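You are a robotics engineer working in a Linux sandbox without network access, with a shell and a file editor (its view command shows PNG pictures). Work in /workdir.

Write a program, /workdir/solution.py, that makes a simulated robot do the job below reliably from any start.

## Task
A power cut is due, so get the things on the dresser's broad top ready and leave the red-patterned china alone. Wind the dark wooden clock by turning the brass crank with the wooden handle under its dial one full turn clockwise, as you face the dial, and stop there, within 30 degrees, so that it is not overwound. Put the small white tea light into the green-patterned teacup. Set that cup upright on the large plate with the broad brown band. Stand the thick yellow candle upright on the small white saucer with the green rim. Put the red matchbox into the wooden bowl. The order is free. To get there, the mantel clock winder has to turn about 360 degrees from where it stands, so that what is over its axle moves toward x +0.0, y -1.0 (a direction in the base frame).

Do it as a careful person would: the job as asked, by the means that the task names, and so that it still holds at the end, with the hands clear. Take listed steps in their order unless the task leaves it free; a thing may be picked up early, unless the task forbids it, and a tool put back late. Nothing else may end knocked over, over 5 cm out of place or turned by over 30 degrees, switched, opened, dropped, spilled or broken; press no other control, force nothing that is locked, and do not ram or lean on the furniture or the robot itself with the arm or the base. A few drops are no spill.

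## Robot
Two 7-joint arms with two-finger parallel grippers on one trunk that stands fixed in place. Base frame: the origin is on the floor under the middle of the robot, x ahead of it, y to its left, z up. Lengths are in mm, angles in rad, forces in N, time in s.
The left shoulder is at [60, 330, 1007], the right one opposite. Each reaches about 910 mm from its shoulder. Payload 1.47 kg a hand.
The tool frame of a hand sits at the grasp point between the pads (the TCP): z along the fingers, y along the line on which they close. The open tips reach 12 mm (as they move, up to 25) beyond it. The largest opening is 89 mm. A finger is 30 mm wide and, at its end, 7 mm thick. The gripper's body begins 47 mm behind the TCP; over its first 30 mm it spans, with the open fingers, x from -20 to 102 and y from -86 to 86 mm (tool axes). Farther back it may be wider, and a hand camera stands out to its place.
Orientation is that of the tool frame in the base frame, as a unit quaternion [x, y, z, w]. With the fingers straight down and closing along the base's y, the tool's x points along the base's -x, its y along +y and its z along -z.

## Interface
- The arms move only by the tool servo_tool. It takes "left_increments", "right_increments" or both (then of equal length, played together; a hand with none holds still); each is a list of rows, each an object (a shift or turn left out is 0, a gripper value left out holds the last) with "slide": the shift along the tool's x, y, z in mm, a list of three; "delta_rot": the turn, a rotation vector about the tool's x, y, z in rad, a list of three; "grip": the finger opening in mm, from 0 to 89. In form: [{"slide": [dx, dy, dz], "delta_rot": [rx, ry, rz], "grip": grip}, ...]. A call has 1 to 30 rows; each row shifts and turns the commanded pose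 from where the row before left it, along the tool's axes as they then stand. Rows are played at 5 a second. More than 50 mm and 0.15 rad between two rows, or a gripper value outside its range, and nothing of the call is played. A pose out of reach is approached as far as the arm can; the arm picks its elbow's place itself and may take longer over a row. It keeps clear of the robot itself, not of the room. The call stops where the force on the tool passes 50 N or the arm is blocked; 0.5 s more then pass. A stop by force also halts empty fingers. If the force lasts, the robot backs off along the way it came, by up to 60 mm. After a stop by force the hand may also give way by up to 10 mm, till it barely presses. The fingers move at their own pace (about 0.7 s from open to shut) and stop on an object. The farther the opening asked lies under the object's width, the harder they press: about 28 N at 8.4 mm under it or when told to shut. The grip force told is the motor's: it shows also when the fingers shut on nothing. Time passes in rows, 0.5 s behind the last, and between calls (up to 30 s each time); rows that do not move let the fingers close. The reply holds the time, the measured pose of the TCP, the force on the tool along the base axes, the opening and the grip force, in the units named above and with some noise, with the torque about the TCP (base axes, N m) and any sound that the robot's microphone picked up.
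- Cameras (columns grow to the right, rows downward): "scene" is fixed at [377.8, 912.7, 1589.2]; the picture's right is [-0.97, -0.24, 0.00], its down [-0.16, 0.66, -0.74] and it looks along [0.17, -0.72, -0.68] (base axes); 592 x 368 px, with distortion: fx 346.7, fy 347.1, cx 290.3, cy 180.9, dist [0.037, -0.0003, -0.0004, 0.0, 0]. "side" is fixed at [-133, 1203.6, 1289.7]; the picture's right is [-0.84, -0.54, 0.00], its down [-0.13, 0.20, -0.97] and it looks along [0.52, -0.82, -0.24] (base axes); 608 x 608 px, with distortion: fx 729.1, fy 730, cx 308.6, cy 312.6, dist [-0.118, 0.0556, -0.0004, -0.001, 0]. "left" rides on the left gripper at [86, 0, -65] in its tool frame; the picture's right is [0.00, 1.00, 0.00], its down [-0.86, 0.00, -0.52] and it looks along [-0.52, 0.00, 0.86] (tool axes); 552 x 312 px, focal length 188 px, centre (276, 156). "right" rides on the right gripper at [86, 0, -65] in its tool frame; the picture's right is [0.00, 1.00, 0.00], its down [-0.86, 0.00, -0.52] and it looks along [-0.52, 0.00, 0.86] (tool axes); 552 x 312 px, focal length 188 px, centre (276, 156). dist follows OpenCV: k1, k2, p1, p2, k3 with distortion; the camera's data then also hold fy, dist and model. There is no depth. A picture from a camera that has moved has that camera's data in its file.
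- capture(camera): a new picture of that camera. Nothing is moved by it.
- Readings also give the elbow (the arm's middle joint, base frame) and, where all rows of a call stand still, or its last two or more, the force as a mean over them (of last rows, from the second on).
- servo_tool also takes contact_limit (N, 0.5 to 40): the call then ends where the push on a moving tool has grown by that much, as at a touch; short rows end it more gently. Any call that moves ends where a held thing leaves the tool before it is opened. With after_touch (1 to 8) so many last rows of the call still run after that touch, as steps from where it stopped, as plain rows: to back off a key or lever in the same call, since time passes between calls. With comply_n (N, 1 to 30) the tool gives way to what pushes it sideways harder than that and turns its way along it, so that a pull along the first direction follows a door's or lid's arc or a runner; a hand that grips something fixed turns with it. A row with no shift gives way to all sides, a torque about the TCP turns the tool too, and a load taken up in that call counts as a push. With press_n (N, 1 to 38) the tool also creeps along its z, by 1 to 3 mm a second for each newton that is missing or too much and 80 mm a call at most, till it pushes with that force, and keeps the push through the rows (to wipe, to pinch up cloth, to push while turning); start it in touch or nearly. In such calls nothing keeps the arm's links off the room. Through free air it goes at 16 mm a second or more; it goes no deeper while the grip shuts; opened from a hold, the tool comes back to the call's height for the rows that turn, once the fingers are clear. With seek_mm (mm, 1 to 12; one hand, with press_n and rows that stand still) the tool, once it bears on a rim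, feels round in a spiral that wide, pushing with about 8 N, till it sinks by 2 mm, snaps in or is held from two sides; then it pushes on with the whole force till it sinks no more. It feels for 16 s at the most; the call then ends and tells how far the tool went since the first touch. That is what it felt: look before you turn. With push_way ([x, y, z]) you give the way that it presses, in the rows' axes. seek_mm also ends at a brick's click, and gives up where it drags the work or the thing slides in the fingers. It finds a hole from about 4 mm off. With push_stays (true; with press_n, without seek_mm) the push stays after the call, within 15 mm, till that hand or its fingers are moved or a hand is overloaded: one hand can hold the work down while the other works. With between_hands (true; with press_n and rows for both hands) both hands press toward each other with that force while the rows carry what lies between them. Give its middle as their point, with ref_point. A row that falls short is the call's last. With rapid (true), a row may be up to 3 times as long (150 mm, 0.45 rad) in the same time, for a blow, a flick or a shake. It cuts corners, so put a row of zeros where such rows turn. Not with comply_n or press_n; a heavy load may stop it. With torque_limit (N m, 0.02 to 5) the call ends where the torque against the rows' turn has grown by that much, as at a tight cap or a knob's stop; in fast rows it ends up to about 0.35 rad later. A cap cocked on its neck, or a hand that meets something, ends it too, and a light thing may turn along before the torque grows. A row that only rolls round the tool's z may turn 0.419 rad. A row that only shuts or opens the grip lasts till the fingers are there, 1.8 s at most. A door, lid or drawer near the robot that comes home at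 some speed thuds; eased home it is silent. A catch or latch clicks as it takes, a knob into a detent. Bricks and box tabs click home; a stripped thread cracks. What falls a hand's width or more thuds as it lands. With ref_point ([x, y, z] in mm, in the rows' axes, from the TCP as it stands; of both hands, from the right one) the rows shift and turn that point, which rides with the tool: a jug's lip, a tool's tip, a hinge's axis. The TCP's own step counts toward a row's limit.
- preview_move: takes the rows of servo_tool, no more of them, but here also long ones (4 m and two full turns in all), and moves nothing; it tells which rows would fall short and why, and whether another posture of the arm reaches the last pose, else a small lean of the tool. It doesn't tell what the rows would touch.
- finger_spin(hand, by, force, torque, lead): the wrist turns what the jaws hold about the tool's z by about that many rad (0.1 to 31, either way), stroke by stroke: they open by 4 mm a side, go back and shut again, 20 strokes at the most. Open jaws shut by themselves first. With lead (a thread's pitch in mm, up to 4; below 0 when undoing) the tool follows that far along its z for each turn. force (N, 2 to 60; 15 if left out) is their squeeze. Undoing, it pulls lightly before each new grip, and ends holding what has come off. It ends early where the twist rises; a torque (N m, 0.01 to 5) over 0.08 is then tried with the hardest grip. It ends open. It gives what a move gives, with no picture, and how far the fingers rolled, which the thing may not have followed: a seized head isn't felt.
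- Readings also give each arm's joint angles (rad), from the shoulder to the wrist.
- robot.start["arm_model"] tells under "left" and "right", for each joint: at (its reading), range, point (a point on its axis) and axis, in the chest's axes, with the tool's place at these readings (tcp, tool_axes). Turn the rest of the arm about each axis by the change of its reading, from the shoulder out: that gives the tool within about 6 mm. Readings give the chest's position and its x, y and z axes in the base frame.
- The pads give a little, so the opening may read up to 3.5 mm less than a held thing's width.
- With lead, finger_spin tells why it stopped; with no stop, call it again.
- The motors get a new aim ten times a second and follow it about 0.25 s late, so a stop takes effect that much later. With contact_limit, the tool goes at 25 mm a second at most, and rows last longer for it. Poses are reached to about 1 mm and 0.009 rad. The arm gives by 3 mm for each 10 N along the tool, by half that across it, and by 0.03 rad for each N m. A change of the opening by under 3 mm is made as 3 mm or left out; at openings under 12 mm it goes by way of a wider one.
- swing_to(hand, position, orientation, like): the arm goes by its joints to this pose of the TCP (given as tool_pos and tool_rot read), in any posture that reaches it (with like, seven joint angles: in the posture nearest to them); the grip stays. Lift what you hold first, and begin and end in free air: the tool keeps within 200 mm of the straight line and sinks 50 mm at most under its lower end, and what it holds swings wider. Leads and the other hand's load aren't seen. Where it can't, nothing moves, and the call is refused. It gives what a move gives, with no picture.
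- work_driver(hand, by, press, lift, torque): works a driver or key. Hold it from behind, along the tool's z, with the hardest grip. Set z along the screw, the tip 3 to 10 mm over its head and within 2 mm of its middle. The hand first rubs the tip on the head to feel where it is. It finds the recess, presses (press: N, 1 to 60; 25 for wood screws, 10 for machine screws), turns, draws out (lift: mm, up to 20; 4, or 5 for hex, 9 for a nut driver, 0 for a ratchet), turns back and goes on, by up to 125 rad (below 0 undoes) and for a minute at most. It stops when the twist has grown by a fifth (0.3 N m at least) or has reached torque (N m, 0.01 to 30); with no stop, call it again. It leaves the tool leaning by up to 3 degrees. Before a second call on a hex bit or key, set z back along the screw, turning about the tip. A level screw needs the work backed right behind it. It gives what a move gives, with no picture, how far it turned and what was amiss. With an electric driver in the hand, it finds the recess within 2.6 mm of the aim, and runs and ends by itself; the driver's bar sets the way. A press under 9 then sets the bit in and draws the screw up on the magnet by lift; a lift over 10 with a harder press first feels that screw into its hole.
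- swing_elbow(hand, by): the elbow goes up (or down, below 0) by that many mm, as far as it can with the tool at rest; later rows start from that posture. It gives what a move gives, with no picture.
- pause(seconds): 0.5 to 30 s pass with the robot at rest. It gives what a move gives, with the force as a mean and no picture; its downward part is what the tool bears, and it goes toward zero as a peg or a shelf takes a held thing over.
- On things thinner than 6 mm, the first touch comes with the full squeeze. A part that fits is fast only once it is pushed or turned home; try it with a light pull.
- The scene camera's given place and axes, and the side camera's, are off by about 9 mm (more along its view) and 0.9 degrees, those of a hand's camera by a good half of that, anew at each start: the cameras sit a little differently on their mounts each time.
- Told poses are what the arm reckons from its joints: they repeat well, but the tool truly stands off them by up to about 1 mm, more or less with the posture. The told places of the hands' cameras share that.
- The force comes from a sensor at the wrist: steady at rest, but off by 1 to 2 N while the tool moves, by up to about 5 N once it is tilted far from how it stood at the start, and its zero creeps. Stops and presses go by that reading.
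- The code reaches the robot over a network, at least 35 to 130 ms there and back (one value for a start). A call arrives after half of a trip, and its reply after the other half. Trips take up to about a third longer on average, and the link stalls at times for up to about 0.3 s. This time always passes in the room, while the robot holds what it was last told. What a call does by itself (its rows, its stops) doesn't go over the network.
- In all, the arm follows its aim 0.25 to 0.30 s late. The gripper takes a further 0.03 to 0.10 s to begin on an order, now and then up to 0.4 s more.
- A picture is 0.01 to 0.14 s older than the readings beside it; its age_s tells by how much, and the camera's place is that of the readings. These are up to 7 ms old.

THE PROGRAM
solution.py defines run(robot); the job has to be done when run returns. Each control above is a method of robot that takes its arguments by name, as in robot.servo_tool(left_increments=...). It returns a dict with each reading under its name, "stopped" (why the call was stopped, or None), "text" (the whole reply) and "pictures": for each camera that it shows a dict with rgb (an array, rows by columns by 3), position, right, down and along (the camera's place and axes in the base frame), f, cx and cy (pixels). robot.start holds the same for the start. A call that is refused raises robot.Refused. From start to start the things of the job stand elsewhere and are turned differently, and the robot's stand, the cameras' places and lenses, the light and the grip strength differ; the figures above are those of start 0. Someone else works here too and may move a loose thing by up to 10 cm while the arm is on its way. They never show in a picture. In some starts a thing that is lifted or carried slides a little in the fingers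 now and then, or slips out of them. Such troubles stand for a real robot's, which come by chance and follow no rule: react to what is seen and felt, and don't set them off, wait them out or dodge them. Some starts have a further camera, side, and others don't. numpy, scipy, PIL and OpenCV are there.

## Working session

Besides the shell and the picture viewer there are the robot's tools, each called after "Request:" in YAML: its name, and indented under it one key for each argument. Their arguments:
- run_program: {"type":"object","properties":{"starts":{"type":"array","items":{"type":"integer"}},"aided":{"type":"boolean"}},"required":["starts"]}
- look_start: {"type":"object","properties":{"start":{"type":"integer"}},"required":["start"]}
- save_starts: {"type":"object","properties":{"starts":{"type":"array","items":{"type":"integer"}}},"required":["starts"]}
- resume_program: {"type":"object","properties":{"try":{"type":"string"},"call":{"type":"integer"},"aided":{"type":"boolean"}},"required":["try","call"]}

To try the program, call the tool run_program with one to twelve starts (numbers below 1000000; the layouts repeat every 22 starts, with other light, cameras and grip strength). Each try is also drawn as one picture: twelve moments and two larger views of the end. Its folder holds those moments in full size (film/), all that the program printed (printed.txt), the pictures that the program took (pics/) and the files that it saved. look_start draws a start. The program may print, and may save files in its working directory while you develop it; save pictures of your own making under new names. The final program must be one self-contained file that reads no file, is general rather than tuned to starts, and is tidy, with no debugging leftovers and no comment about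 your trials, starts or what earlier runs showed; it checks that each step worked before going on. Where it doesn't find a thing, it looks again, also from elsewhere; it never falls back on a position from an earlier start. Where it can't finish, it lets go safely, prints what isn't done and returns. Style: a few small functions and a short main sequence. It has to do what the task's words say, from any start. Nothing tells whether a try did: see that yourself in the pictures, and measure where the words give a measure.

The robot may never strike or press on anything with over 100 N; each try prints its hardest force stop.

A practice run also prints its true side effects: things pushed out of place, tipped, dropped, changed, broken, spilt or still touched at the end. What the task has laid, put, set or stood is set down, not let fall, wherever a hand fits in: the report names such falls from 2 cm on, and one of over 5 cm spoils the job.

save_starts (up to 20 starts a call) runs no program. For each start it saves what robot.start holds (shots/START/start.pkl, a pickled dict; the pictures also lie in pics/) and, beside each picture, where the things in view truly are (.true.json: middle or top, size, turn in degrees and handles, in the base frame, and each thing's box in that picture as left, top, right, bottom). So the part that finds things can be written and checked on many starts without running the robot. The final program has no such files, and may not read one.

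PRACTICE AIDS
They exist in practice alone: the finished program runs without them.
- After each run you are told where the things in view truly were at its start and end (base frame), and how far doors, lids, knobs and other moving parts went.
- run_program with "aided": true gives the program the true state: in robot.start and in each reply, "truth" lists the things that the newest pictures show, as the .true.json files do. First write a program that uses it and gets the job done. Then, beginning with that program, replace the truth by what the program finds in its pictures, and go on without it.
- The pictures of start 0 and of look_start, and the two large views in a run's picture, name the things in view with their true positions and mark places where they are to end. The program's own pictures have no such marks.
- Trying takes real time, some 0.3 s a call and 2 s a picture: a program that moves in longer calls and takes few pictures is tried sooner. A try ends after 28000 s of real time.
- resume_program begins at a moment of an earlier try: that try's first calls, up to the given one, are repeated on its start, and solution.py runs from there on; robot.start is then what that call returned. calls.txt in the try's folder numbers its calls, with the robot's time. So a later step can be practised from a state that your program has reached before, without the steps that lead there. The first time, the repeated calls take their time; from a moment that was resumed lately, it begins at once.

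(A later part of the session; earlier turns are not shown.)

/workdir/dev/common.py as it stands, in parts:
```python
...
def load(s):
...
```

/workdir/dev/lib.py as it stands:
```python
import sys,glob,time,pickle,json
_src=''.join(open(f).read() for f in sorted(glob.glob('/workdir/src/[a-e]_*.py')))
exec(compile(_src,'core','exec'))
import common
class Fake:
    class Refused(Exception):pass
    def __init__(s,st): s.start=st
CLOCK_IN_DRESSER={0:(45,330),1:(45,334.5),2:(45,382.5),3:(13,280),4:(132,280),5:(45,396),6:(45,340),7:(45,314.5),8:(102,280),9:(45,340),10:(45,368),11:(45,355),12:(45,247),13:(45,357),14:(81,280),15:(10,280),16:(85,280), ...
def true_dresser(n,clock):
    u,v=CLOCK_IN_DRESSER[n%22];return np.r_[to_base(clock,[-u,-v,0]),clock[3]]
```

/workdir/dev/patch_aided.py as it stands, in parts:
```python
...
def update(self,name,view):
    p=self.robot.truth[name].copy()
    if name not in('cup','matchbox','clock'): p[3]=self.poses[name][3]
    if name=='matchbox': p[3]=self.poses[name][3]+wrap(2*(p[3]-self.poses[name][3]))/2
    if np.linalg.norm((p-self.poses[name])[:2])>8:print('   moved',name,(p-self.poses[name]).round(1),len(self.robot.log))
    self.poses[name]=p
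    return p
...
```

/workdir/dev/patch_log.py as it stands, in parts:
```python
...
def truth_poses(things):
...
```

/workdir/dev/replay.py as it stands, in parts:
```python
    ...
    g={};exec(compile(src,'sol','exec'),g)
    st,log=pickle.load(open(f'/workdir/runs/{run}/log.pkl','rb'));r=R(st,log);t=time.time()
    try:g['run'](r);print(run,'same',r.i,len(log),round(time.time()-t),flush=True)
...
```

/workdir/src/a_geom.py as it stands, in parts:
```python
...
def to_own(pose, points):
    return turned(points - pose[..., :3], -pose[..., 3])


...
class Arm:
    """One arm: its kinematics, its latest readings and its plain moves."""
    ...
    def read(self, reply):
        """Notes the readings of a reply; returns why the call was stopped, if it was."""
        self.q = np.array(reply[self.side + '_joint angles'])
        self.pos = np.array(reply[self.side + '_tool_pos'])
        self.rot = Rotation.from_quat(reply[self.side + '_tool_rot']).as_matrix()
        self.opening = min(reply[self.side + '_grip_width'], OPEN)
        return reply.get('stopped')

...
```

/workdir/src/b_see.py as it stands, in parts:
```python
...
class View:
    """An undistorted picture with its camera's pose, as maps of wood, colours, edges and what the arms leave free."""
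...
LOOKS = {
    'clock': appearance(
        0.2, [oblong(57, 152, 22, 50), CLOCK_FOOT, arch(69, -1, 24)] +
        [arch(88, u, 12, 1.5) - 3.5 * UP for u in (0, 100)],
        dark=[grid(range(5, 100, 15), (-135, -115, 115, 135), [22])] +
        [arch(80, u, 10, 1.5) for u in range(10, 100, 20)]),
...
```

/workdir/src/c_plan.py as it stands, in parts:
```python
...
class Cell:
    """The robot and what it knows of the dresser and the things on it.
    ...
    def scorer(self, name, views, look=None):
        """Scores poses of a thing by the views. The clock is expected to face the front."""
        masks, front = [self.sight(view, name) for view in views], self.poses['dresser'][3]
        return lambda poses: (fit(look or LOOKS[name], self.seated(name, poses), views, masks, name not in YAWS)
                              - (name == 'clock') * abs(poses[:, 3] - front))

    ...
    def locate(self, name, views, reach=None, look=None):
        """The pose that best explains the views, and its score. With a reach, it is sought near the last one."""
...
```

Request:
run_program:
  starts: [100,101,102,103,104,105,106,107,108,109,110,111]

```text
start 100: the program ran to its end; ended at 332 s after 199 calls; force stops 0; side effects: none; picture: runs/026_start100/film.png
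truly, at the start (base frame, mm): mantel clock winder middle [484.0, 297.0, 951.0], turned to 0.0 degrees (shut 0.0, open 360.0); tea light middle [529.0, 99.0, 907.0], turned 66.0 degrees; teacup middle [586.0, -96.0, 932.0], turned 10.0 degrees; brown-rimmed plate middle [650.0, -263.0, 908.0], turned 0.0 degrees; candle middle [564.0, -429.0, 945.0], turned -129.0 degrees; saucer middle [575.0, -98.0, 905.0], turned 8.0 degrees; matchbox middle [821.0, -349.0, 908.0], turned -122.0 degrees; wooden dish middle [868.0, 87.0, 923.0], turned -2.0 degrees; mantel clock middle [580.0, 297.0, 1022.0], turned -90.0 degrees
truly, at the end (base frame, mm): mantel clock winder middle [484.0, 294.0, 952.0], turned to 351.5 degrees (shut 0.0, open 360.0); tea light middle [652.0, -263.0, 918.0], turned -71.0 degrees; teacup middle [663.0, -265.0, 932.0], turned -8.0 degrees; brown-rimmed plate middle [650.0, -263.0, 908.0], turned 0.0 degrees; candle middle [575.0, -96.0, 949.0], turned -79.0 degrees; saucer middle [575.0, -98.0, 905.0], turned 8.0 degrees; matchbox middle [867.0, 85.0, 916.0], turned -69.0 degrees; wooden dish middle [868.0, 87.0, 923.0], turned -2.0 degrees
truly, parts that move: mantel clock winder turns from 0 (shut) to 360 (open) degrees: 0 at the start, 0 to 351.5 on the way, 351.5 at the end; dresser right drawer slides from 0 (shut) to 336 (open) mm: 0 at the start, 0 to 0 on the way, 0 at the end; dresser left drawer slides from 0 (shut) to 336 (open) mm: 0 at the start, 0 to 0 on the way, 0 at the end
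All done.

start 101: the program ran to its end; ended at 234 s after 136 calls; force stops 0; side effects: none; picture: runs/026_start101/film.png
truly, at the start (base frame, mm): mantel clock winder middle [772.0, 88.0, 951.0], turned to 0.0 degrees (shut 0.0, open 360.0); tea light middle [665.0, -74.0, 907.0], turned -82.0 degrees; teacup middle [566.0, -262.0, 932.0], turned -35.0 degrees; brown-rimmed plate middle [477.0, -439.0, 908.0], turned -45.0 degrees; candle middle [236.0, -515.0, 945.0], turned -51.0 degrees; saucer middle [557.0, -256.0, 905.0], turned -37.0 degrees; matchbox middle [574.0, -547.0, 908.0], turned 59.0 degrees; wooden dish middle [794.0, -353.0, 923.0], turned -179.0 degrees
truly, at the end (base frame, mm): mantel clock winder middle [770.0, 86.0, 952.0], turned to 352.2 degrees (shut 0.0, open 360.0); tea light middle [477.0, -440.0, 918.0], turned 179.0 degrees; teacup middle [487.0, -446.0, 932.0], turned -31.0 degrees; brown-rimmed plate middle [477.0, -439.0, 908.0], turned -45.0 degrees; candle middle [558.0, -257.0, 949.0], turned 8.0 degrees; saucer middle [557.0, -256.0, 905.0], turned -37.0 degrees; matchbox middle [795.0, -353.0, 916.0], turned 70.0 degrees; wooden dish middle [794.0, -353.0, 923.0], turned -179.0 degrees; saucer middle [568.0, -726.0, 1176.0], turned -116.0 degrees
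truly, parts that move: mantel clock winder turns from 0 (shut) to 360 (open) degrees: 0 at the start, 0 to 352.2 on the way, 352.2 at the end; dresser right drawer slides from 0 (shut) to 336 (open) mm: 0 at the start, 0 to 0 on the way, 0 at the end; dresser left drawer slides from 0 (shut) to 336 (open) mm: 0 at the start, 0 to 0 on the way, 0 at the end
All done.

start 102: the program ran to its end; ended at 342 s after 202 calls; force stops 0; side effects: none; picture: runs/026_start102/film.png
truly, at the start (base frame, mm): mantel clock winder middle [520.0, 430.0, 951.0], turned to 0.0 degrees (shut 0.0, open 360.0); tea light middle [510.0, 312.0, 907.0], turned 4.0 degrees; teacup middle [622.0, 37.0, 932.0], turned 10.0 degrees; brown-rimmed plate middle [832.0, -93.0, 908.0], turned 96.0 degrees; candle middle [556.0, -236.0, 945.0], turned -131.0 degrees; saucer middle [611.0, 35.0, 905.0], turned 8.0 degrees; matchbox middle [550.0, -327.0, 908.0], turned -97.0 degrees; wooden dish middle [911.0, 255.0, 923.0], turned -4.0 degrees; mantel clock middle [616.0, 430.0, 1022.0], turned -90.0 degrees
truly, at the end (base frame, mm): mantel clock winder middle [520.0, 429.0, 951.0], turned to 357.2 degrees (shut 0.0, open 360.0); tea light middle [832.0, -91.0, 918.0], turned -82.0 degrees; teacup middle [843.0, -95.0, 932.0], turned -20.0 degrees; brown-rimmed plate middle [832.0, -93.0, 908.0], turned 97.0 degrees; candle middle [611.0, 34.0, 949.0], turned -92.0 degrees; saucer middle [611.0, 35.0, 905.0], turned 8.0 degrees; matchbox middle [910.0, 260.0, 916.0], turned -59.0 degrees; wooden dish middle [911.0, 255.0, 923.0], turned -4.0 degrees
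truly, parts that move: mantel clock winder turns from 0 (shut) to 360 (open) degrees: 0 at the start, 0 to 357.2 on the way, 357.2 at the end; dresser left drawer slides from 0 (shut) to 336 (open) mm: 0 at the start, 0 to 0 on the way, 0 at the end; dresser right drawer slides from 0 (shut) to 336 (open) mm: 0 at the start, 0 to 0 on the way, 0 at the end
tea light: no clear way for the left arm
tea light: no clear way for the left arm
tea light: the cup is not where it was
tea light: the cup is not where it was
All done.

start 103: the program ran to its end; ended at 302 s after 173 calls; force stops 0; side effects: none; picture: runs/026_start103/film.png
truly, at the start (base frame, mm): mantel clock winder middle [449.0, 430.0, 951.0], turned to 0.0 degrees (shut 0.0, open 360.0); tea light middle [525.0, 217.0, 907.0], turned 89.0 degrees; teacup middle [551.0, 37.0, 932.0], turned 10.0 degrees; brown-rimmed plate middle [615.0, -130.0, 908.0], turned 0.0 degrees; candle middle [554.0, -321.0, 945.0], turned -132.0 degrees; saucer middle [540.0, 35.0, 905.0], turned 8.0 degrees; matchbox middle [840.0, -230.0, 908.0], turned 59.0 degrees; wooden dish middle [753.0, 188.0, 923.0], turned -65.0 degrees; mantel clock middle [545.0, 430.0, 1022.0], turned -90.0 degrees; pencil middle [667.0, 350.0, 993.0], turned 180.0 degrees; pencil middle [680.0, 337.0, 993.0], turned -90.0 degrees
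truly, at the end (base frame, mm): mantel clock winder middle [449.0, 429.0, 951.0], turned to 357.2 degrees (shut 0.0, open 360.0); tea light middle [618.0, -130.0, 918.0], turned 157.0 degrees; teacup middle [629.0, -130.0, 932.0], turned 1.0 degrees; brown-rimmed plate middle [615.0, -130.0, 908.0], turned 0.0 degrees; candle middle [540.0, 34.0, 949.0], turned -92.0 degrees; saucer middle [540.0, 35.0, 905.0], turned 8.0 degrees; matchbox middle [754.0, 187.0, 916.0], turned 130.0 degrees; wooden dish middle [753.0, 188.0, 923.0], turned -65.0 degrees; mantel clock middle [545.0, 430.0, 1022.0], turned -90.0 degrees
truly, parts that move: mantel clock winder turns from 0 (shut) to 360 (open) degrees: 0 at the start, 0 to 357.2 on the way, 357.2 at the end; dresser left drawer slides from 0 (shut) to 336 (open) mm: 0 at the start, 0 to 0 on the way, 0 at the end; dresser right drawer slides from 0 (shut) to 336 (open) mm: 0 at the start, 0 to 0 on the way, 0 at the end
candle: the saucer is not where it was
All done.

start 104: the program ran to its end; ended at 281 s after 170 calls; force stops 0; side effects: none; picture: runs/026_start104/film.png
truly, at the start (base frame, mm): mantel clock winder middle [524.0, 530.0, 951.0], turned to 0.0 degrees (shut 0.0, open 360.0); tea light middle [510.0, 370.0, 907.0], turned 160.0 degrees; teacup middle [626.0, 137.0, 932.0], turned 10.0 degrees; brown-rimmed plate middle [690.0, -30.0, 908.0], turned 0.0 degrees; candle middle [515.0, -169.0, 945.0], turned -174.0 degrees; saucer middle [615.0, 135.0, 905.0], turned 8.0 degrees; matchbox middle [686.0, -209.0, 908.0], turned -33.0 degrees; wooden dish middle [929.0, 168.0, 923.0], turned -68.0 degrees
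truly, at the end (base frame, mm): mantel clock winder middle [524.0, 528.0, 951.0], turned to 354.5 degrees (shut 0.0, open 360.0); tea light middle [692.0, -29.0, 918.0], turned 118.0 degrees; teacup middle [701.0, -37.0, 932.0], turned -41.0 degrees; brown-rimmed plate middle [690.0, -30.0, 908.0], turned 0.0 degrees; candle middle [614.0, 135.0, 949.0], turned -135.0 degrees; saucer middle [615.0, 135.0, 905.0], turned 8.0 degrees; matchbox middle [931.0, 167.0, 916.0], turned -20.0 degrees; wooden dish middle [929.0, 168.0, 923.0], turned -68.0 degrees
truly, parts that move: mantel clock winder turns from 0 (shut) to 360 (open) degrees: 0 at the start, 0 to 354.5 on the way, 354.5 at the end; dresser right glass door turns from 0 (shut) to 100 (open) degrees: 0 at the start, 0 to 0 on the way, 0 at the end; dresser left drawer slides from 0 (shut) to 336 (open) mm: 0 at the start, 0 to 0 on the way, 0 at the end; dresser right drawer slides from 0 (shut) to 336 (open) mm: 0 at the start, 0 to 0 on the way, 0 at the end
tea light: the tea light is not where it was
cup: the cup slid in the fingers
cup: the cup is not where it was
candle: the saucer is not where it was
All done.

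start 105: the program ran to its end; ended at 282 s after 153 calls; force stops 0; side effects: none; picture: runs/026_start105/film.png
truly, at the start (base frame, mm): mantel clock winder middle [643.0, -106.0, 951.0], turned to 0.0 degrees (shut 0.0, open 360.0); tea light middle [575.0, -312.0, 907.0], turned -109.0 degrees; teacup middle [438.0, -456.0, 932.0], turned -35.0 degrees; brown-rimmed plate middle [365.0, -619.0, 908.0], turned -45.0 degrees; candle middle [192.0, -537.0, 945.0], turned -43.0 degrees; saucer middle [429.0, -450.0, 905.0], turned -37.0 degrees; matchbox middle [448.0, -757.0, 908.0], turned 154.0 degrees; wooden dish middle [713.0, -471.0, 923.0], turned -47.0 degrees
truly, at the end (base frame, mm): mantel clock winder middle [642.0, -107.0, 951.0], turned to 357.7 degrees (shut 0.0, open 360.0); tea light middle [302.0, -668.0, 918.0], turned -48.0 degrees; teacup middle [306.0, -679.0, 932.0], turned -68.0 degrees; brown-rimmed plate middle [301.0, -667.0, 908.0], turned -45.0 degrees; candle middle [427.0, -451.0, 949.0], turned 117.0 degrees; saucer middle [429.0, -450.0, 905.0], turned -37.0 degrees; matchbox middle [712.0, -472.0, 916.0], turned 150.0 degrees; wooden dish middle [713.0, -471.0, 923.0], turned -47.0 degrees; teacup middle [451.0, -835.0, 1202.0], turned -165.0 degrees; saucer middle [461.0, -833.0, 1176.0], turned -116.0 degrees; teacup middle [553.0, -733.0, 1202.0], turned -162.0 degrees; saucer middle [564.0, -730.0, 1176.0], turned -125.0 degrees; drinking glass middle [463.0, -732.0, 1520.0], turned -108.0 degrees
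truly, parts that move: mantel clock winder turns from 0 (shut) to 360 (open) degrees: 0 at the start, 0 to 357.7 on the way, 357.7 at the end; dresser right drawer slides from 0 (shut) to 336 (open) mm: 0 at the start, 0 to 0 on the way, 0 at the end; dresser left drawer slides from 0 (shut) to 336 (open) mm: 0 at the start, 0 to 0 on the way, 0 at the end
cup: the plate is not where it was
All done.

start 106: the program ran to its end; ended at 279 s after 171 calls; force stops 0; side effects: none; picture: runs/026_start106/film.png
truly, at the start (base frame, mm): mantel clock winder middle [690.0, 7.0, 951.0], turned to 0.0 degrees (shut 0.0, open 360.0); tea light middle [564.0, -264.0, 907.0], turned 70.0 degrees; teacup middle [485.0, -344.0, 932.0], turned -35.0 degrees; brown-rimmed plate middle [488.0, -622.0, 908.0], turned 128.0 degrees; candle middle [211.0, -638.0, 945.0], turned -56.0 degrees; saucer middle [476.0, -337.0, 905.0], turned -37.0 degrees; matchbox middle [403.0, -760.0, 908.0], turned -59.0 degrees; wooden dish middle [841.0, -459.0, 923.0], turned 92.0 degrees
truly, at the end (base frame, mm): mantel clock winder middle [692.0, 8.0, 951.0], turned to 365.6 degrees (shut 0.0, open 360.0); tea light middle [489.0, -623.0, 918.0], turned 20.0 degrees; teacup middle [500.0, -630.0, 932.0], turned -30.0 degrees; brown-rimmed plate middle [488.0, -622.0, 908.0], turned 128.0 degrees; candle middle [476.0, -337.0, 949.0], turned 64.0 degrees; saucer middle [476.0, -337.0, 905.0], turned -37.0 degrees; matchbox middle [841.0, -457.0, 916.0], turned -40.0 degrees; wooden dish middle [841.0, -459.0, 923.0], turned 92.0 degrees; teacup middle [486.0, -800.0, 1202.0], turned -165.0 degrees; saucer middle [497.0, -797.0, 1176.0], turned -116.0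 degrees; drinking glass middle [439.0, -756.0, 1520.0], turned -111.0 degrees
truly, parts that move: mantel clock winder turns from 0 (shut) to 360 (open) degrees: 0 at the start, 0 to 365.6 on the way, 365.6 at the end; dresser right drawer slides from 0 (shut) to 336 (open) mm: 0 at the start, 0 to 0 on the way, 0 at the end; dresser left drawer slides from 0 (shut) to 336 (open) mm: 0 at the start, 0 to 0 on the way, 0 at the end
candle: the candle slid in the fingers
All done.

start 107: the program ran to its end; ended at 1026 s after 408 calls; force stops 1, the hardest at 50 N; side effects: mantel clock was pushed out of place; picture: runs/026_start107/film.png
truly, at the start (base frame, mm): mantel clock winder middle [606.0, -484.0, 951.0], turned to 0.0 degrees (shut 0.0, open 360.0); tea light middle [380.0, -618.0, 907.0], turned 60.0 degrees; teacup middle [213.0, -586.0, 932.0], turned -80.0 degrees; brown-rimmed plate middle [56.0, -809.0, 908.0], turned -85.0 degrees; candle middle [-226.0, -692.0, 945.0], turned 171.0 degrees; saucer middle [211.0, -575.0, 905.0], turned -82.0 degrees; matchbox middle [-9.0, -624.0, 908.0], turned 117.0 degrees; wooden dish middle [433.0, -900.0, 923.0], turned 151.0 degrees; mantel clock middle [606.0, -580.0, 1022.0], turned 180.0 degrees; pencil middle [526.0, -702.0, 993.0], turned 90.0 degrees; pencil middle [513.0, -715.0, 993.0], turned 180.0 degrees; pencil middle [539.0, -715.0, 993.0], turned 0.0 degrees; pencil middle [526.0, -728.0, 993.0], turned -90.0 degrees
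truly, at the end (base frame, mm): mantel clock winder middle [689.0, -456.0, 951.0], turned to 1.3 degrees (shut 0.0, open 360.0); tea light middle [57.0, -809.0, 918.0], turned 32.0 degrees; teacup middle [55.0, -821.0, 932.0], turned -100.0 degrees; brown-rimmed plate middle [56.0, -809.0, 908.0], turned -85.0 degrees; candle middle [214.0, -574.0, 949.0], turned -79.0 degrees; saucer middle [211.0, -575.0, 905.0], turned -82.0 degrees; matchbox middle [51.0, -608.0, 908.0], turned 80.0 degrees; wooden dish middle [433.0, -900.0, 923.0], turned 151.0 degrees; teacup middle [168.0, -909.0, 1202.0], turned 150.0 degrees; saucer middle [177.0, -915.0, 1176.0], turned -118.0 degrees; teacup middle [23.0, -910.0, 1202.0], turned 153.0 degrees; teacup middle [312.0, -910.0, 1202.0], turned 154.0 degrees; egg cup middle [229.0, -850.0, 1495.0], turned 180.0 degrees; saucer middle [32.0, -915.0, 1176.0], turned -170.0 degrees; saucer middle [322.0, -915.0, 1176.0], turned -117.0 degrees; egg cup middle [299.0, -850.0, 1495.0], turned 180.0 degrees
truly, parts that move: mantel clock winder turns from 0 (shut) to 360 (open) degrees: 0 at the start, -0.1 to 1.4 on the way, 1.3 at the end; dresser left drawer slides from 0 (shut) to 336 (open) mm: 0 at the start, 0 to 0 on the way, 0 at the end; dresser right drawer slides from 0 (shut) to 336 (open) mm: 0 at the start, 0 to 0 on the way, 0 at the end
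matchbox: the matchbox is not where it was
matchbox: no clear way for the right arm
matchbox: no clear way for the right arm
matchbox: no clear way for the right arm
matchbox: no clear way for the right arm
matchbox: no clear way for the right arm
matchbox: no clear way for the right arm
matchbox: no clear way for the right arm
matchbox: no clear way for the right arm
matchbox: no clear way for the right arm
matchbox: no clear way for the right arm
matchbox: no clear way for the right arm
matchbox: no clear way for the right arm
matchbox: no clear way for the right arm
matchbox: no clear way for the right arm
matchbox: no clear way for the right arm
matchbox: no clear way for the right arm
matchbox: no clear way for the right arm
matchbox: no clear way for the right arm
matchbox: no clear way for the right arm
matchbox: no clear way for the right arm
matchbox: no clear way for the right arm
matchbox: no clear way for the right arm
matchbox: no clear way for the right arm
matchbox: no clear way for the right arm
cup: the right arm was stopped: stopped (right hand): the held thing left the tool; the commanded pose is now the measured one
cup: slipped out of the fingers
clock: the crank is not to be seen
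matchbox: no clear way for the right arm
matchbox: no clear way for the right arm
matchbox: no clear way for the right arm
matchbox: no clear way for the right arm
matchbox: no clear way for the right arm
matchbox: no clear way for the right arm
matchbox: no clear way for the right arm
matchbox: no clear way for the right arm
matchbox: no clear way for the right arm
matchbox: no clear way for the right arm
matchbox: no clear way for the right arm
matchbox: no clear way for the right arm
matchbox: no clear way for the right arm
matchbox: no clear way for the right arm
matchbox: no clear way for the right arm
matchbox: no clear way for the right arm
matchbox: no clear way for the right arm
matchbox: no clear way for the right arm
matchbox: no clear way for the right arm
matchbox: no clear way for the right arm
matchbox: no clear way for the right arm
matchbox: no clear way for the right arm
matchbox: no clear way for the right arm
matchbox: no clear way for the right arm
matchbox: no clear way for the right arm
matchbox: no clear way for the right arm
matchbox: no clear way for the right arm
Not done: matchbox, clock

start 108: the program ran to its end; ended at 285 s after 155 calls; force stops 0; side effects: none; picture: runs/026_start108/film.png
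truly, at the start (base frame, mm): mantel clock winder middle [621.0, -63.0, 951.0], turned to 0.0 degrees (shut 0.0, open 360.0); tea light middle [515.0, -233.0, 907.0], turned 11.0 degrees; teacup middle [415.0, -414.0, 932.0], turned -35.0 degrees; brown-rimmed plate middle [342.0, -577.0, 908.0], turned -45.0 degrees; candle middle [170.0, -648.0, 945.0], turned -135.0 degrees; saucer middle [406.0, -407.0, 905.0], turned -37.0 degrees; matchbox middle [425.0, -737.0, 908.0], turned 102.0 degrees; wooden dish middle [708.0, -498.0, 923.0], turned 95.0 degrees
truly, at the end (base frame, mm): mantel clock winder middle [619.0, -65.0, 952.0], turned to 354.2 degrees (shut 0.0, open 360.0); tea light middle [344.0, -576.0, 918.0], turned -121.0 degrees; teacup middle [349.0, -586.0, 932.0], turned -61.0 degrees; brown-rimmed plate middle [342.0, -577.0, 908.0], turned -45.0 degrees; candle middle [408.0, -405.0, 949.0], turned -65.0 degrees; saucer middle [406.0, -407.0, 905.0], turned -37.0 degrees; matchbox middle [711.0, -498.0, 916.0], turned 150.0 degrees; wooden dish middle [708.0, -498.0, 923.0], turned 95.0 degrees; teacup middle [486.0, -800.0, 1202.0], turned -165.0 degrees; saucer middle [497.0, -797.0, 1176.0], turned -116.0 degrees; drinking glass middle [439.0, -756.0, 1520.0], turned -111.0 degrees
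truly, parts that move: mantel clock winder turns from 0 (shut) to 360 (open) degrees: 0 at the start, 0 to 354.2 on the way, 354.2 at the end; dresser right drawer slides from 0 (shut) to 336 (open) mm: 0 at the start, 0 to 0 on the way, 0 at the end; dresser left drawer slides from 0 (shut) to 336 (open) mm: 0 at the start, 0 to 0 on the way, 0 at the end
All done.

start 109: the program ran to its end; ended at 289 s after 162 calls; force stops 0; side effects: none; picture: runs/026_start109/film.png
truly, at the start (base frame, mm): mantel clock winder middle [646.0, -109.0, 951.0], turned to 0.0 degrees (shut 0.0, open 360.0); tea light middle [520.0, -271.0, 907.0], turned -58.0 degrees; teacup middle [441.0, -459.0, 932.0], turned -35.0 degrees; brown-rimmed plate middle [368.0, -622.0, 908.0], turned -45.0 degrees; candle middle [117.0, -625.0, 945.0], turned 100.0 degrees; saucer middle [431.0, -453.0, 905.0], turned -37.0 degrees; matchbox middle [429.0, -837.0, 908.0], turned 88.0 degrees; wooden dish middle [629.0, -550.0, 923.0], turned 31.0 degrees; teacup middle [553.0, -733.0, 1202.0], turned -162.0 degrees; saucer middle [564.0, -730.0, 1176.0], turned -125.0 degrees; teacup middle [656.0, -630.0, 1202.0], turned -165.0 degrees; saucer middle [666.0, -628.0, 1176.0], turned -73.0 degrees; teacup middle [451.0, -835.0, 1202.0], turned -165.0 degrees; saucer middle [461.0, -833.0, 1176.0], turned -116.0 degrees
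truly, at the end (base frame, mm): mantel clock winder middle [645.0, -109.0, 951.0], turned to 357.9 degrees (shut 0.0, open 360.0); tea light middle [368.0, -622.0, 918.0], turned -141.0 degrees; teacup middle [366.0, -634.0, 932.0], turned -101.0 degrees; brown-rimmed plate middle [368.0, -622.0, 908.0], turned -45.0 degrees; candle middle [430.0, -452.0, 949.0], turned 170.0 degrees; saucer middle [431.0, -453.0, 905.0], turned -37.0 degrees; matchbox middle [631.0, -551.0, 916.0], turned 160.0 degrees; wooden dish middle [629.0, -550.0, 923.0], turned 31.0 degrees; teacup middle [451.0, -835.0, 1202.0], turned -165.0 degrees; saucer middle [461.0, -833.0, 1176.0], turned -116.0 degrees; teacup middle [553.0, -733.0, 1202.0], turned -162.0 degrees; saucer middle [564.0, -730.0, 1176.0], turned -125.0 degrees; drinking glass middle [403.0, -792.0, 1520.0], turned -112.0 degrees; drinking glass middle [463.0, -732.0, 1520.0], turned -108.0 degrees
truly, parts that move: mantel clock winder turns from 0 (shut) to 360 (open) degrees: 0 at the start, 0 to 357.9 on the way, 357.9 at the end; dresser right drawer slides from 0 (shut) to 336 (open) mm: 0 at the start, 0 to 0 on the way, 0 at the end; dresser left drawer slides from 0 (shut) to 336 (open) mm: 0 at the start, 0 to 0 on the way, 0 at the end; dresser right glass door turns from 0 (shut) to 100 (open) degrees: 0 at the start, 0 to 0 on the way, 0 at the end
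All done.

start 110: the program ran to its end; ended at 442 s after 232 calls; force stops 0; side effects: none; picture: runs/026_start110/film.png
truly, at the start (base frame, mm): mantel clock winder middle [484.0, 580.0, 951.0], turned to 0.0 degrees (shut 0.0, open 360.0); tea light middle [517.0, 312.0, 907.0], turned 176.0 degrees; teacup middle [586.0, 187.0, 932.0], turned 10.0 degrees; brown-rimmed plate middle [589.0, -7.0, 908.0], turned 177.0 degrees; candle middle [614.0, -219.0, 945.0], turned 108.0 degrees; saucer middle [575.0, 185.0, 905.0], turned 8.0 degrees; matchbox middle [855.0, -141.0, 908.0], turned 25.0 degrees; wooden dish middle [876.0, 141.0, 923.0], turned 169.0 degrees
truly, at the end (base frame, mm): mantel clock winder middle [484.0, 577.0, 952.0], turned to 352.1 degrees (shut 0.0, open 360.0); tea light middle [590.0, -8.0, 918.0], turned 176.0 degrees; teacup middle [601.0, -13.0, 932.0], turned -20.0 degrees; brown-rimmed plate middle [589.0, -7.0, 908.0], turned 177.0 degrees; candle middle [575.0, 185.0, 949.0], turned 138.0 degrees; saucer middle [575.0, 185.0, 905.0], turned 8.0 degrees; matchbox middle [874.0, 140.0, 916.0], turned -10.0 degrees; wooden dish middle [876.0, 141.0, 923.0], turned 169.0 degrees
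truly, parts that move: mantel clock winder turns from 0 (shut) to 360 (open) degrees: 0 at the start, 0 to 352.1 on the way, 352.1 at the end; dresser left glass door turns from 0 (shut) to 100 (open) degrees: 0 at the start, 0 to 0 on the way, 0 at the end; dresser right glass door turns from 0 (shut) to 100 (open) degrees: 0 at the start, 0 to 0 on the way, 0 at the end; dresser right drawer slides from 0 (shut) to 336 (open) mm: 0 at the start, 0 to 0 on the way, 0 at the end; dresser left drawer slides from 0 (shut) to 336 (open) mm: 0 at the start, 0 to 0 on the way, 0 at the end
matchbox: the matchbox was missed
candle: the saucer is not where it was
All done.

start 111: the program ran to its end; ended at 239 s after 141 calls; force stops 0; side effects: none; picture: runs/026_start111/film.png
truly, at the start (base frame, mm): mantel clock winder middle [826.0, 72.0, 951.0], turned to 0.0 degrees (shut 0.0, open 360.0); tea light middle [793.0, -178.0, 907.0], turned 71.0 degrees; teacup middle [621.0, -278.0, 932.0], turned -35.0 degrees; brown-rimmed plate middle [689.0, -476.0, 908.0], turned 43.0 degrees; candle middle [393.0, -527.0, 945.0], turned 156.0 degrees; saucer middle [612.0, -272.0, 905.0], turned -37.0 degrees; matchbox middle [534.0, -580.0, 908.0], turned 91.0 degrees; wooden dish middle [899.0, -320.0, 923.0], turned -128.0 degrees
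truly, at the end (base frame, mm): mantel clock winder middle [827.0, 73.0, 951.0], turned to 362.9 degrees (shut 0.0, open 360.0); tea light middle [690.0, -478.0, 918.0], turned 13.0 degrees; teacup middle [699.0, -484.0, 932.0], turned -39.0 degrees; brown-rimmed plate middle [689.0, -476.0, 908.0], turned 43.0 degrees; candle middle [609.0, -272.0, 949.0], turned -163.0 degrees; saucer middle [612.0, -272.0, 905.0], turned -37.0 degrees; matchbox middle [899.0, -319.0, 916.0], turned 180.0 degrees; wooden dish middle [899.0, -320.0, 923.0], turned -128.0 degrees
truly, parts that move: mantel clock winder turns from 0 (shut) to 360 (open) degrees: 0 at the start, 0 to 362.9 on the way, 362.9 at the end; dresser left drawer slides from 0 (shut) to 336 (open) mm: 0 at the start, 0 to 0 on the way, 0 at the end; dresser right drawer slides from 0 (shut) to 336 (open) mm: 0 at the start, 0 to 0 on the way, 0 at the end
All done.
```

View /workdir/runs/026_start107/film.png

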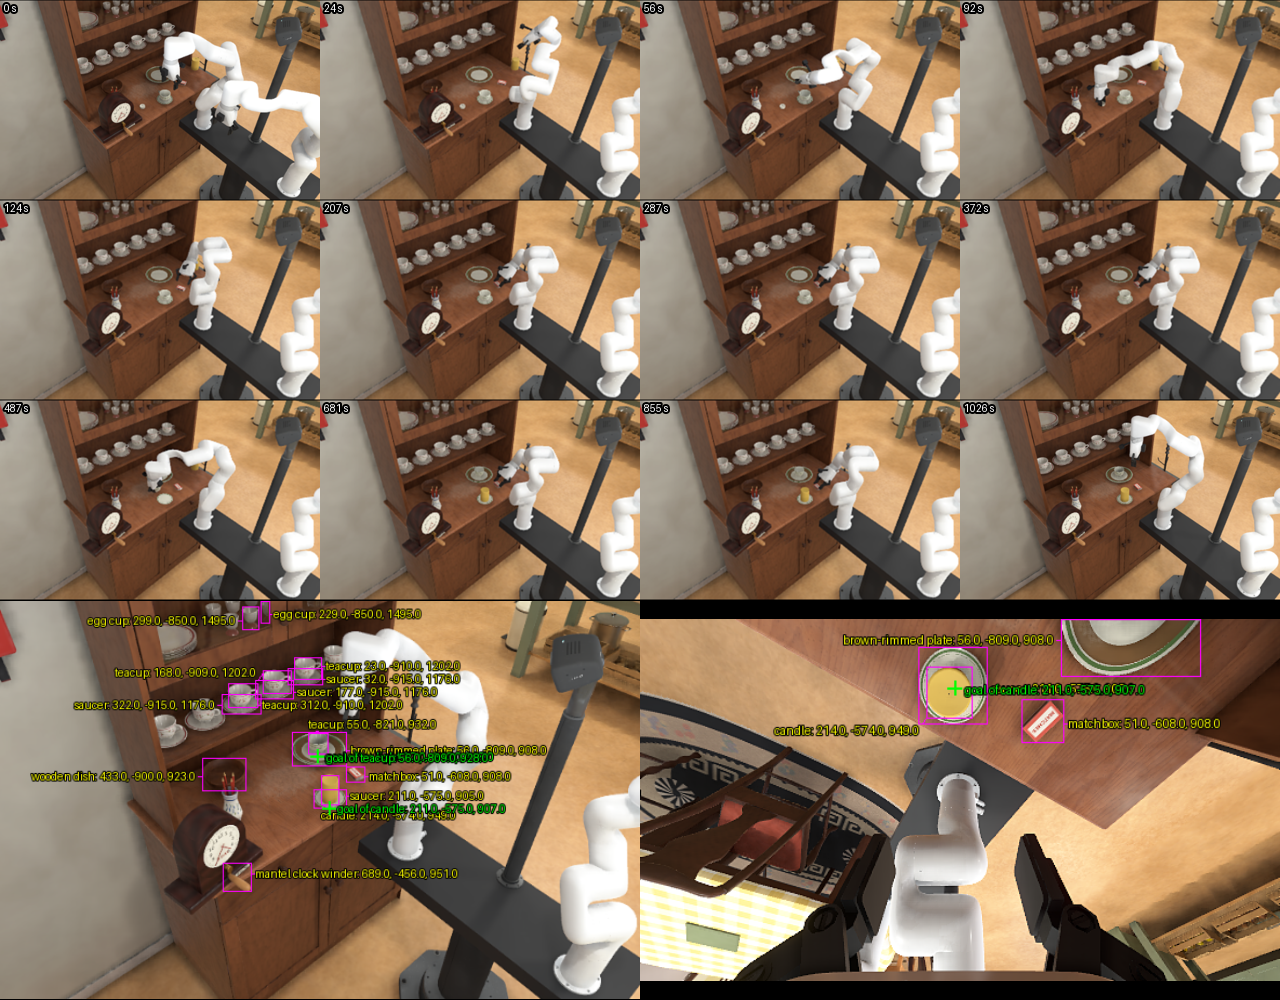

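```bash
cd /workdir && md5sum solution.py && ls runs/026_start107 runs/026_start107/pics | tr '\n' ' ' | cut -c1-1500; echo; head -60 runs/026_start107/calls.txt | cut -c1-220
```

```text
661d16d35c2196f2fca758650a74d1b8  solution.py
runs/026_start107: calls.txt film film.png pics printed.txt solution.py  runs/026_start107/pics: 000_left.json 000_left.png 000_right.json 000_right.png 000_scene.json 000_scene.png 000_side.json 000_side.png 008_right.json 008_right.png 010_right.json 010_right.png 018_right.json 018_right.png 026_right.json 026_right.png 028_right.json 028_right.png 033_right.json 033_right.png 036_right.json 036_right.png 053_right.json 053_right.png 056_right.json 056_right.png 059_right.json 059_right.png 065_right.json 065_right.png 072_right.json 072_right.png 077_right.json 077_right.png 080_right.json 080_right.png 083_right.json 083_right.png 086_right.json 086_right.png 096_right.json 096_right.png 100_right.json 100_right.png 102_right.json 102_right.png 113_right.json 113_right.png 116_right.json 116_right.png 119_right.json 119_right.png 129_right.json 129_right.png 132_right.json 132_right.png 135_right.json 135_right.png 145_right.json 145_right.png 148_right.json 148_right.png 150_right.json 150_right.png 161_right.json 161_right.png 164_right.json 164_right.png 166_right.json 166_right.png 177_right.json 177_right.png 180_right.json 180_right.png 182_right.json 182_right.png 193_right.json 193_right.png 196_right.json 196_right.png 198_right.json 198_right.png 208_right.json 208_right.png 212_right.json 212_right.png 214_right.json 214_right.png 218_right.json 218_right.png 225_right.json 225_right.png 231_right.json 231_right.png 237_right.json 237_right.png 241_right.json 

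1 5.7 s swing_to
2 7.4 s swing_to
3 9.9 s swing_to
4 11.5 s swing_to
5 13.3 s swing_to
6 13.5 s capture
7 16.2 s swing_to
8 16.3 s capture
9 18.4 s swing_to
10 20.2 s swing_to
11 22.1 s swing_to
12 23.9 s swing_to
13 24.8 s swing_to
14 25.0 s capture
15 39.5 s swing_to
16 40.7 s swing_to
17 43.1 s swing_to
18 45.6 s swing_to
19 46.9 s swing_to
20 47.0 s capture
21 49.2 s swing_to
22 49.4 s capture
23 51.3 s swing_to
24 52.6 s swing_to
25 54.2 s swing_to
26 54.4 s capture
27 56.3 s swing_to
28 56.5 s capture
29 58.6 s swing_to
30 60.5 s swing_to
31 63.5 s swing_to
32 65.1 s swing_to
33 67.5 s swing_to
34 69.7 s swing_to
35 72.3 s swing_to
36 74.9 s swing_to
37 77.3 s swing_to
38 78.8 s swing_to
39 80.3 s swing_to
40 80.4 s capture
41 82.5 s servo_tool
42 84.2 s swing_to
43 84.3 s capture
44 86.9 s servo_tool
45 87.0 s capture
46 89.6 s servo_tool
47 90.9 s servo_tool
48 92.4 s servo_tool
49 93.9 s swing_to
50 94.0 s capture
51 95.0 s servo_tool
52 100.8 s servo_tool
53 102.3 s servo_tool
54 103.4 s servo_tool
55 105.3 s servo_tool
56 105.4 s capture
57 109.5 s swing_to
58 112.0 s swing_to
59 113.2 s servo_tool
60 113.4 s capture
```

```bash
cd /workdir/runs/026_start107 && ls film; python - <<'EOF'
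import cv2,numpy as np,glob
fs=sorted(glob.glob('film/*.png'))
a=[cv2.resize(cv2.imread(f),(552,345)) for f in fs[1:3]]
p=[cv2.imread(f'pics/{n}_right.png') for n in ('008','010','018','026','028','033')]
im=np.vstack([np.hstack(a)]+[np.hstack(p[i:i+2]) for i in (0,2,4)])
cv2.imwrite('/tmp/a.png',im)
EOF
cat pics/026_right.json | tr -d '\n ' | cut -c1-400
```

```text
00_0s.png
01_24s.png
02_56s.png
03_92s.png
04_124s.png
05_207s.png
06_287s.png
07_372s.png
08_487s.png
09_681s.png
10_855s.png
11_1026s.png
{"position":[519.9,-635.7,1208.6],"right":[-0.9956,0.0333,-0.087],"down":[0.0464,0.9873,-0.1523],"along":[0.0808,-0.1556,-0.9845],"f":187.9,"cx":276.0,"cy":156.0,"age_s":0.031}
```

View /tmp/a.png

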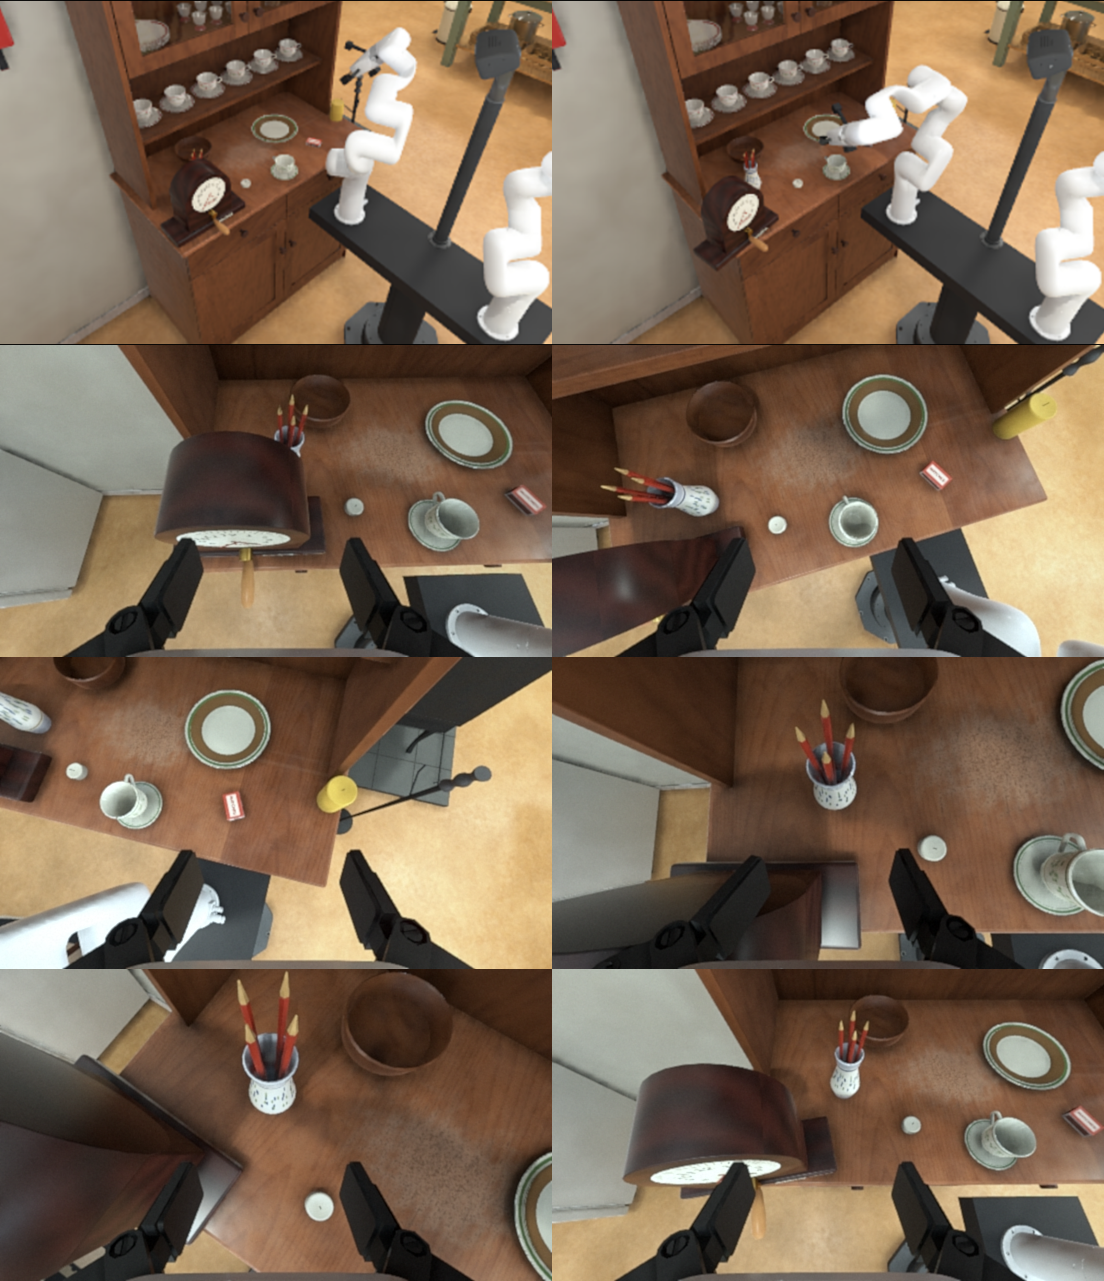

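Request:
save_starts:
  starts: [107,102,110]

```text
shots/107: start.pkl, pics/000_scene.true.json, pics/000_right.true.json, pics/000_left.true.json, pics/000_side.true.json
shots/102: start.pkl, pics/000_scene.true.json, pics/000_right.true.json, pics/000_left.true.json, pics/000_side.true.json
shots/110: start.pkl, pics/000_scene.true.json, pics/000_right.true.json, pics/000_left.true.json, pics/000_side.true.json
```

```bash
cd /workdir/dev && cat > redo.py <<'EOF'
"""re-runs the survey of an unaided try from its saved pictures"""
from data import *
class Mock:
    class Refused(Exception):pass
    def __init__(s,run,st):
        s.start=st;s.state=dict(st);s.files=[f for f in sorted(glob.glob(f'/workdir/runs/{run}/pics/*.json')) if '/000_' not in f and 'true' not in f];s.arms={k:Arm(s,k) for k in('left','right')}
    def swing_to(s,hand,position,like,orientation):
        s.state.update({hand+'_joint angles':like,hand+'_tool_pos':position,hand+'_tool_rot':orientation,'stopped':None});return s.state
    def capture(s,camera):
        f=s.files.pop(0);p=json.load(open(f));p['rgb']=cv2.imread(f[:-5]+'.png')[...,::-1].copy();return {'pictures':{camera:p}}
def overlook(run,n):
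    st,T,A,o,R=common.load(n);P=truth_poses(T.values());c=Cell(Mock(run,st));return c,c.overlook(),P
if __name__=='__main__':
    run=sys.argv[1];n=int(run.split('start')[1]);c,V,P=overlook(run,n);d=true_dresser(n,P['clock'])
    print('dresser',c.poses['dresser'].round(2),d.round(2))
    for name in LOOKS:
        p,s=c.locate(name,V);c.poses[name]=p
        print(name,to_own(d,p[:3]).round(),round(s,2),*((to_own(d,P[name][:3]).round(),c.scorer(name,V)(P[name][None]).round(2)) if name in P else ()))
    for v in V:print([c.scorer('clock',[v])(q[None]).round(2) for q in (c.poses['clock'],P['clock'])],v.camera.offset)
EOF
python redo.py 026_start107
```

```text
dresser [ 240.28 -500.17  900.     -1.6 ] [ 260.   -485.    900.     -1.57]
clock [ 547. -461.    0.] 0.62 [ 45. 346.   0.] [0.2]
plate [ 328. -201.    0.] 1.65 [ 324. -204.    0.] [1.59]
bowl [425. 177.   0.] 1.36 [415. 173.   0.] [1.17]
candle [ 211. -484.    0.] 1.58 [ 207. -486.    0.] [1.45]
cup [ 96. -53.   0.] 1.49 [ 88. -49.   4.] [1.35]
saucer [ 92. -40.   0.] 1.44 [ 90. -49.   0.] [1.34]
matchbox [ 144. -266.    0.] 1.34 [ 139. -269.    0.] [0.66]
tea light [137. 123.   0.] 1.69 [133. 120.   0.] [1.49]
vase [240. 270.   0.] 0.62
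[array([-0.01]), array([0.23])] [ 3.  0. -9.]
[array([-0.11]), array([0.])] [ 3.  0. -9.]
[array([0.74]), array([0.93])] [ 3.  0. -9.]
```

```bash
cd /workdir/dev && sed -n 40,80p data.py; ls ../runs/*/log.pkl | wc -l; ls ../runs/*/log.pkl | cut -d/ -f3 | tr '\n' ' '; cat vase4.py | head -30
```

```text
            s['v']=View(s['pic'],s['arms'],cams.get(s['cam']))
            s['off']=(cams[s['cam']].offset,list(cams[s['cam']].woods)) if a else None
        elif keep(s): s['v']=View(s['pic'],s['arms'],FixedCam(a,*offs[j]) if a else None)
    if offs is None:
        # survey views use the estimate as it stands after the survey
        end=[j for j,s in enumerate(S) if s['i']>0][3]
        offs=[next((t['off'] for t in S[:max(j,end)+1][::-1] if t['cam']==s['cam'])) for j,s in enumerate(S)]
        pickle.dump(offs,open(f,'wb'));return views(run,keep)
    return [s for s in S if 'v' in s]
75
003_start0 004_start0 005_start0 006_start0 007_start0 010_start0 010_start12 010_start13 010_start14 010_start15 010_start16 010_start17 010_start18 010_start19 010_start20 010_start8 010_start9 011_start14 011_start25 011_start26 011_start27 012_start28 012_start29 012_start30 012_start31 012_start32 012_start36 013_start28 013_start33 013_start34 013_start35 013_start37 013_start38 013_start39 013_start40 014_start39 014_start41 014_start42 014_start43 014_start45 014_start46 014_start47 014_start66 015_start28 015_start45 015_start48 015_start49 015_start50 015_start51 015_start52 015_start53 016_start45 016_start54 016_start55 016_start56 016_start57 016_start58 016_start59 016_start60 016_start61 016_start62 016_start63 016_start64 024_start65 024_start67 024_start68 024_start69 024_start70 024_start71 024_start72 024_start73 024_start74 024_start75 024_start76 024_start77 from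 s2 import *
VV=pickle.load(open('/tmp/VV.pkl','rb'))
for run in list(VV)[int(sys.argv[1])::2]:
    c,V,T=VV[run];p,s=c.locate('vase',V);print(run[2:3]+run[9:],'%d/%.2f'%(np.linalg.norm((p-T)[:2]),s),end='; ')
print()
```

Request:
save_starts:
  starts: [100,101,103,104,105,106,108,109,111]

```text
shots/100: start.pkl, pics/000_scene.true.json, pics/000_right.true.json, pics/000_left.true.json, pics/000_side.true.json
shots/101: start.pkl, pics/000_scene.true.json, pics/000_right.true.json, pics/000_left.true.json, pics/000_side.true.json
shots/103: start.pkl, pics/000_scene.true.json, pics/000_right.true.json, pics/000_left.true.json, pics/000_side.true.json
shots/104: start.pkl, pics/000_scene.true.json, pics/000_right.true.json, pics/000_left.true.json, pics/000_side.true.json
shots/105: start.pkl, pics/000_scene.true.json, pics/000_right.true.json, pics/000_left.true.json, pics/000_side.true.json
shots/106: start.pkl, pics/000_scene.true.json, pics/000_right.true.json, pics/000_left.true.json, pics/000_side.true.json
shots/108: start.pkl, pics/000_scene.true.json, pics/000_right.true.json, pics/000_left.true.json, pics/000_side.true.json
shots/109: start.pkl, pics/000_scene.true.json, pics/000_right.true.json, pics/000_left.true.json, pics/000_side.true.json
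shots/111: start.pkl, pics/000_scene.true.json, pics/000_right.true.json, pics/000_left.true.json, pics/000_side.true.json
```

```bash
cd /workdir/dev && free -g | head -2; cat > surv.py <<'EOF'
"""dataset: the state after the first three overviews of every run"""
from redo import *
class Log:
    class Refused(Exception):pass
    def __init__(s,st):s.start=st
def state(run):
    n=int(run.split('start')[1])
    if not os.path.exists(f'/workdir/runs/{run}/log.pkl'):
        c,V,P=overlook(run,n);return c,V,P,n
    st,log=pickle.load(open(f'/workdir/runs/{run}/log.pkl','rb'));c=Cell(Log(st));V=[];T=truth_poses(st.get('truth') or [])
    for name,k,r in log:
        for a,b in truth_poses(r.get('truth') or []).items():T.setdefault(a,b)
        if name=='capture':
            if len(V)<3:V.append(View(r['pictures'][k['camera']],c.arms,c.cameras[k['camera']]))
        elif len(V)<3:
            for a in c.arms:a.read(r)
    return c,V,T,n
def slim(c,V):
    c.robot=None
    for a in c.arms:a.robot=None
    for k in c.cameras.values():k.votes=0
    return c,V
if __name__=='__main__':
    runs=sorted(f.split('/')[-1] for f in glob.glob('/workdir/runs/01[1-6]*')+glob.glob('/workdir/runs/02[46]*'))
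    os.makedirs('/tmp/S',exist_ok=True)
    for run in runs[int(sys.argv[1])::2]:
        if os.path.exists(f'/tmp/S/{run}.pkl'):continue
        try:c,V,T,n=state(run)
        except Exception as e:print(run,repr(e));continue
        c,V=slim(c,V)
        pack=lambda v:{**v.__dict__,'camera':v.camera and (v.camera.offset,)}
        pickle.dump((c.poses['dresser'],[pack(v) for v in V],[pack(v) for v in c.first_views],T,n),open(f'/tmp/S/{run}.pkl','wb'))
EOF
(python surv.py 0 & python surv.py 1; wait); ls /tmp/S | wc -l; du -sh /tmp/S
```

```text
               total        used        free      shared  buff/cache   available
Mem:               3           0           3           0           0           3
70
2.7G	/tmp/S
```

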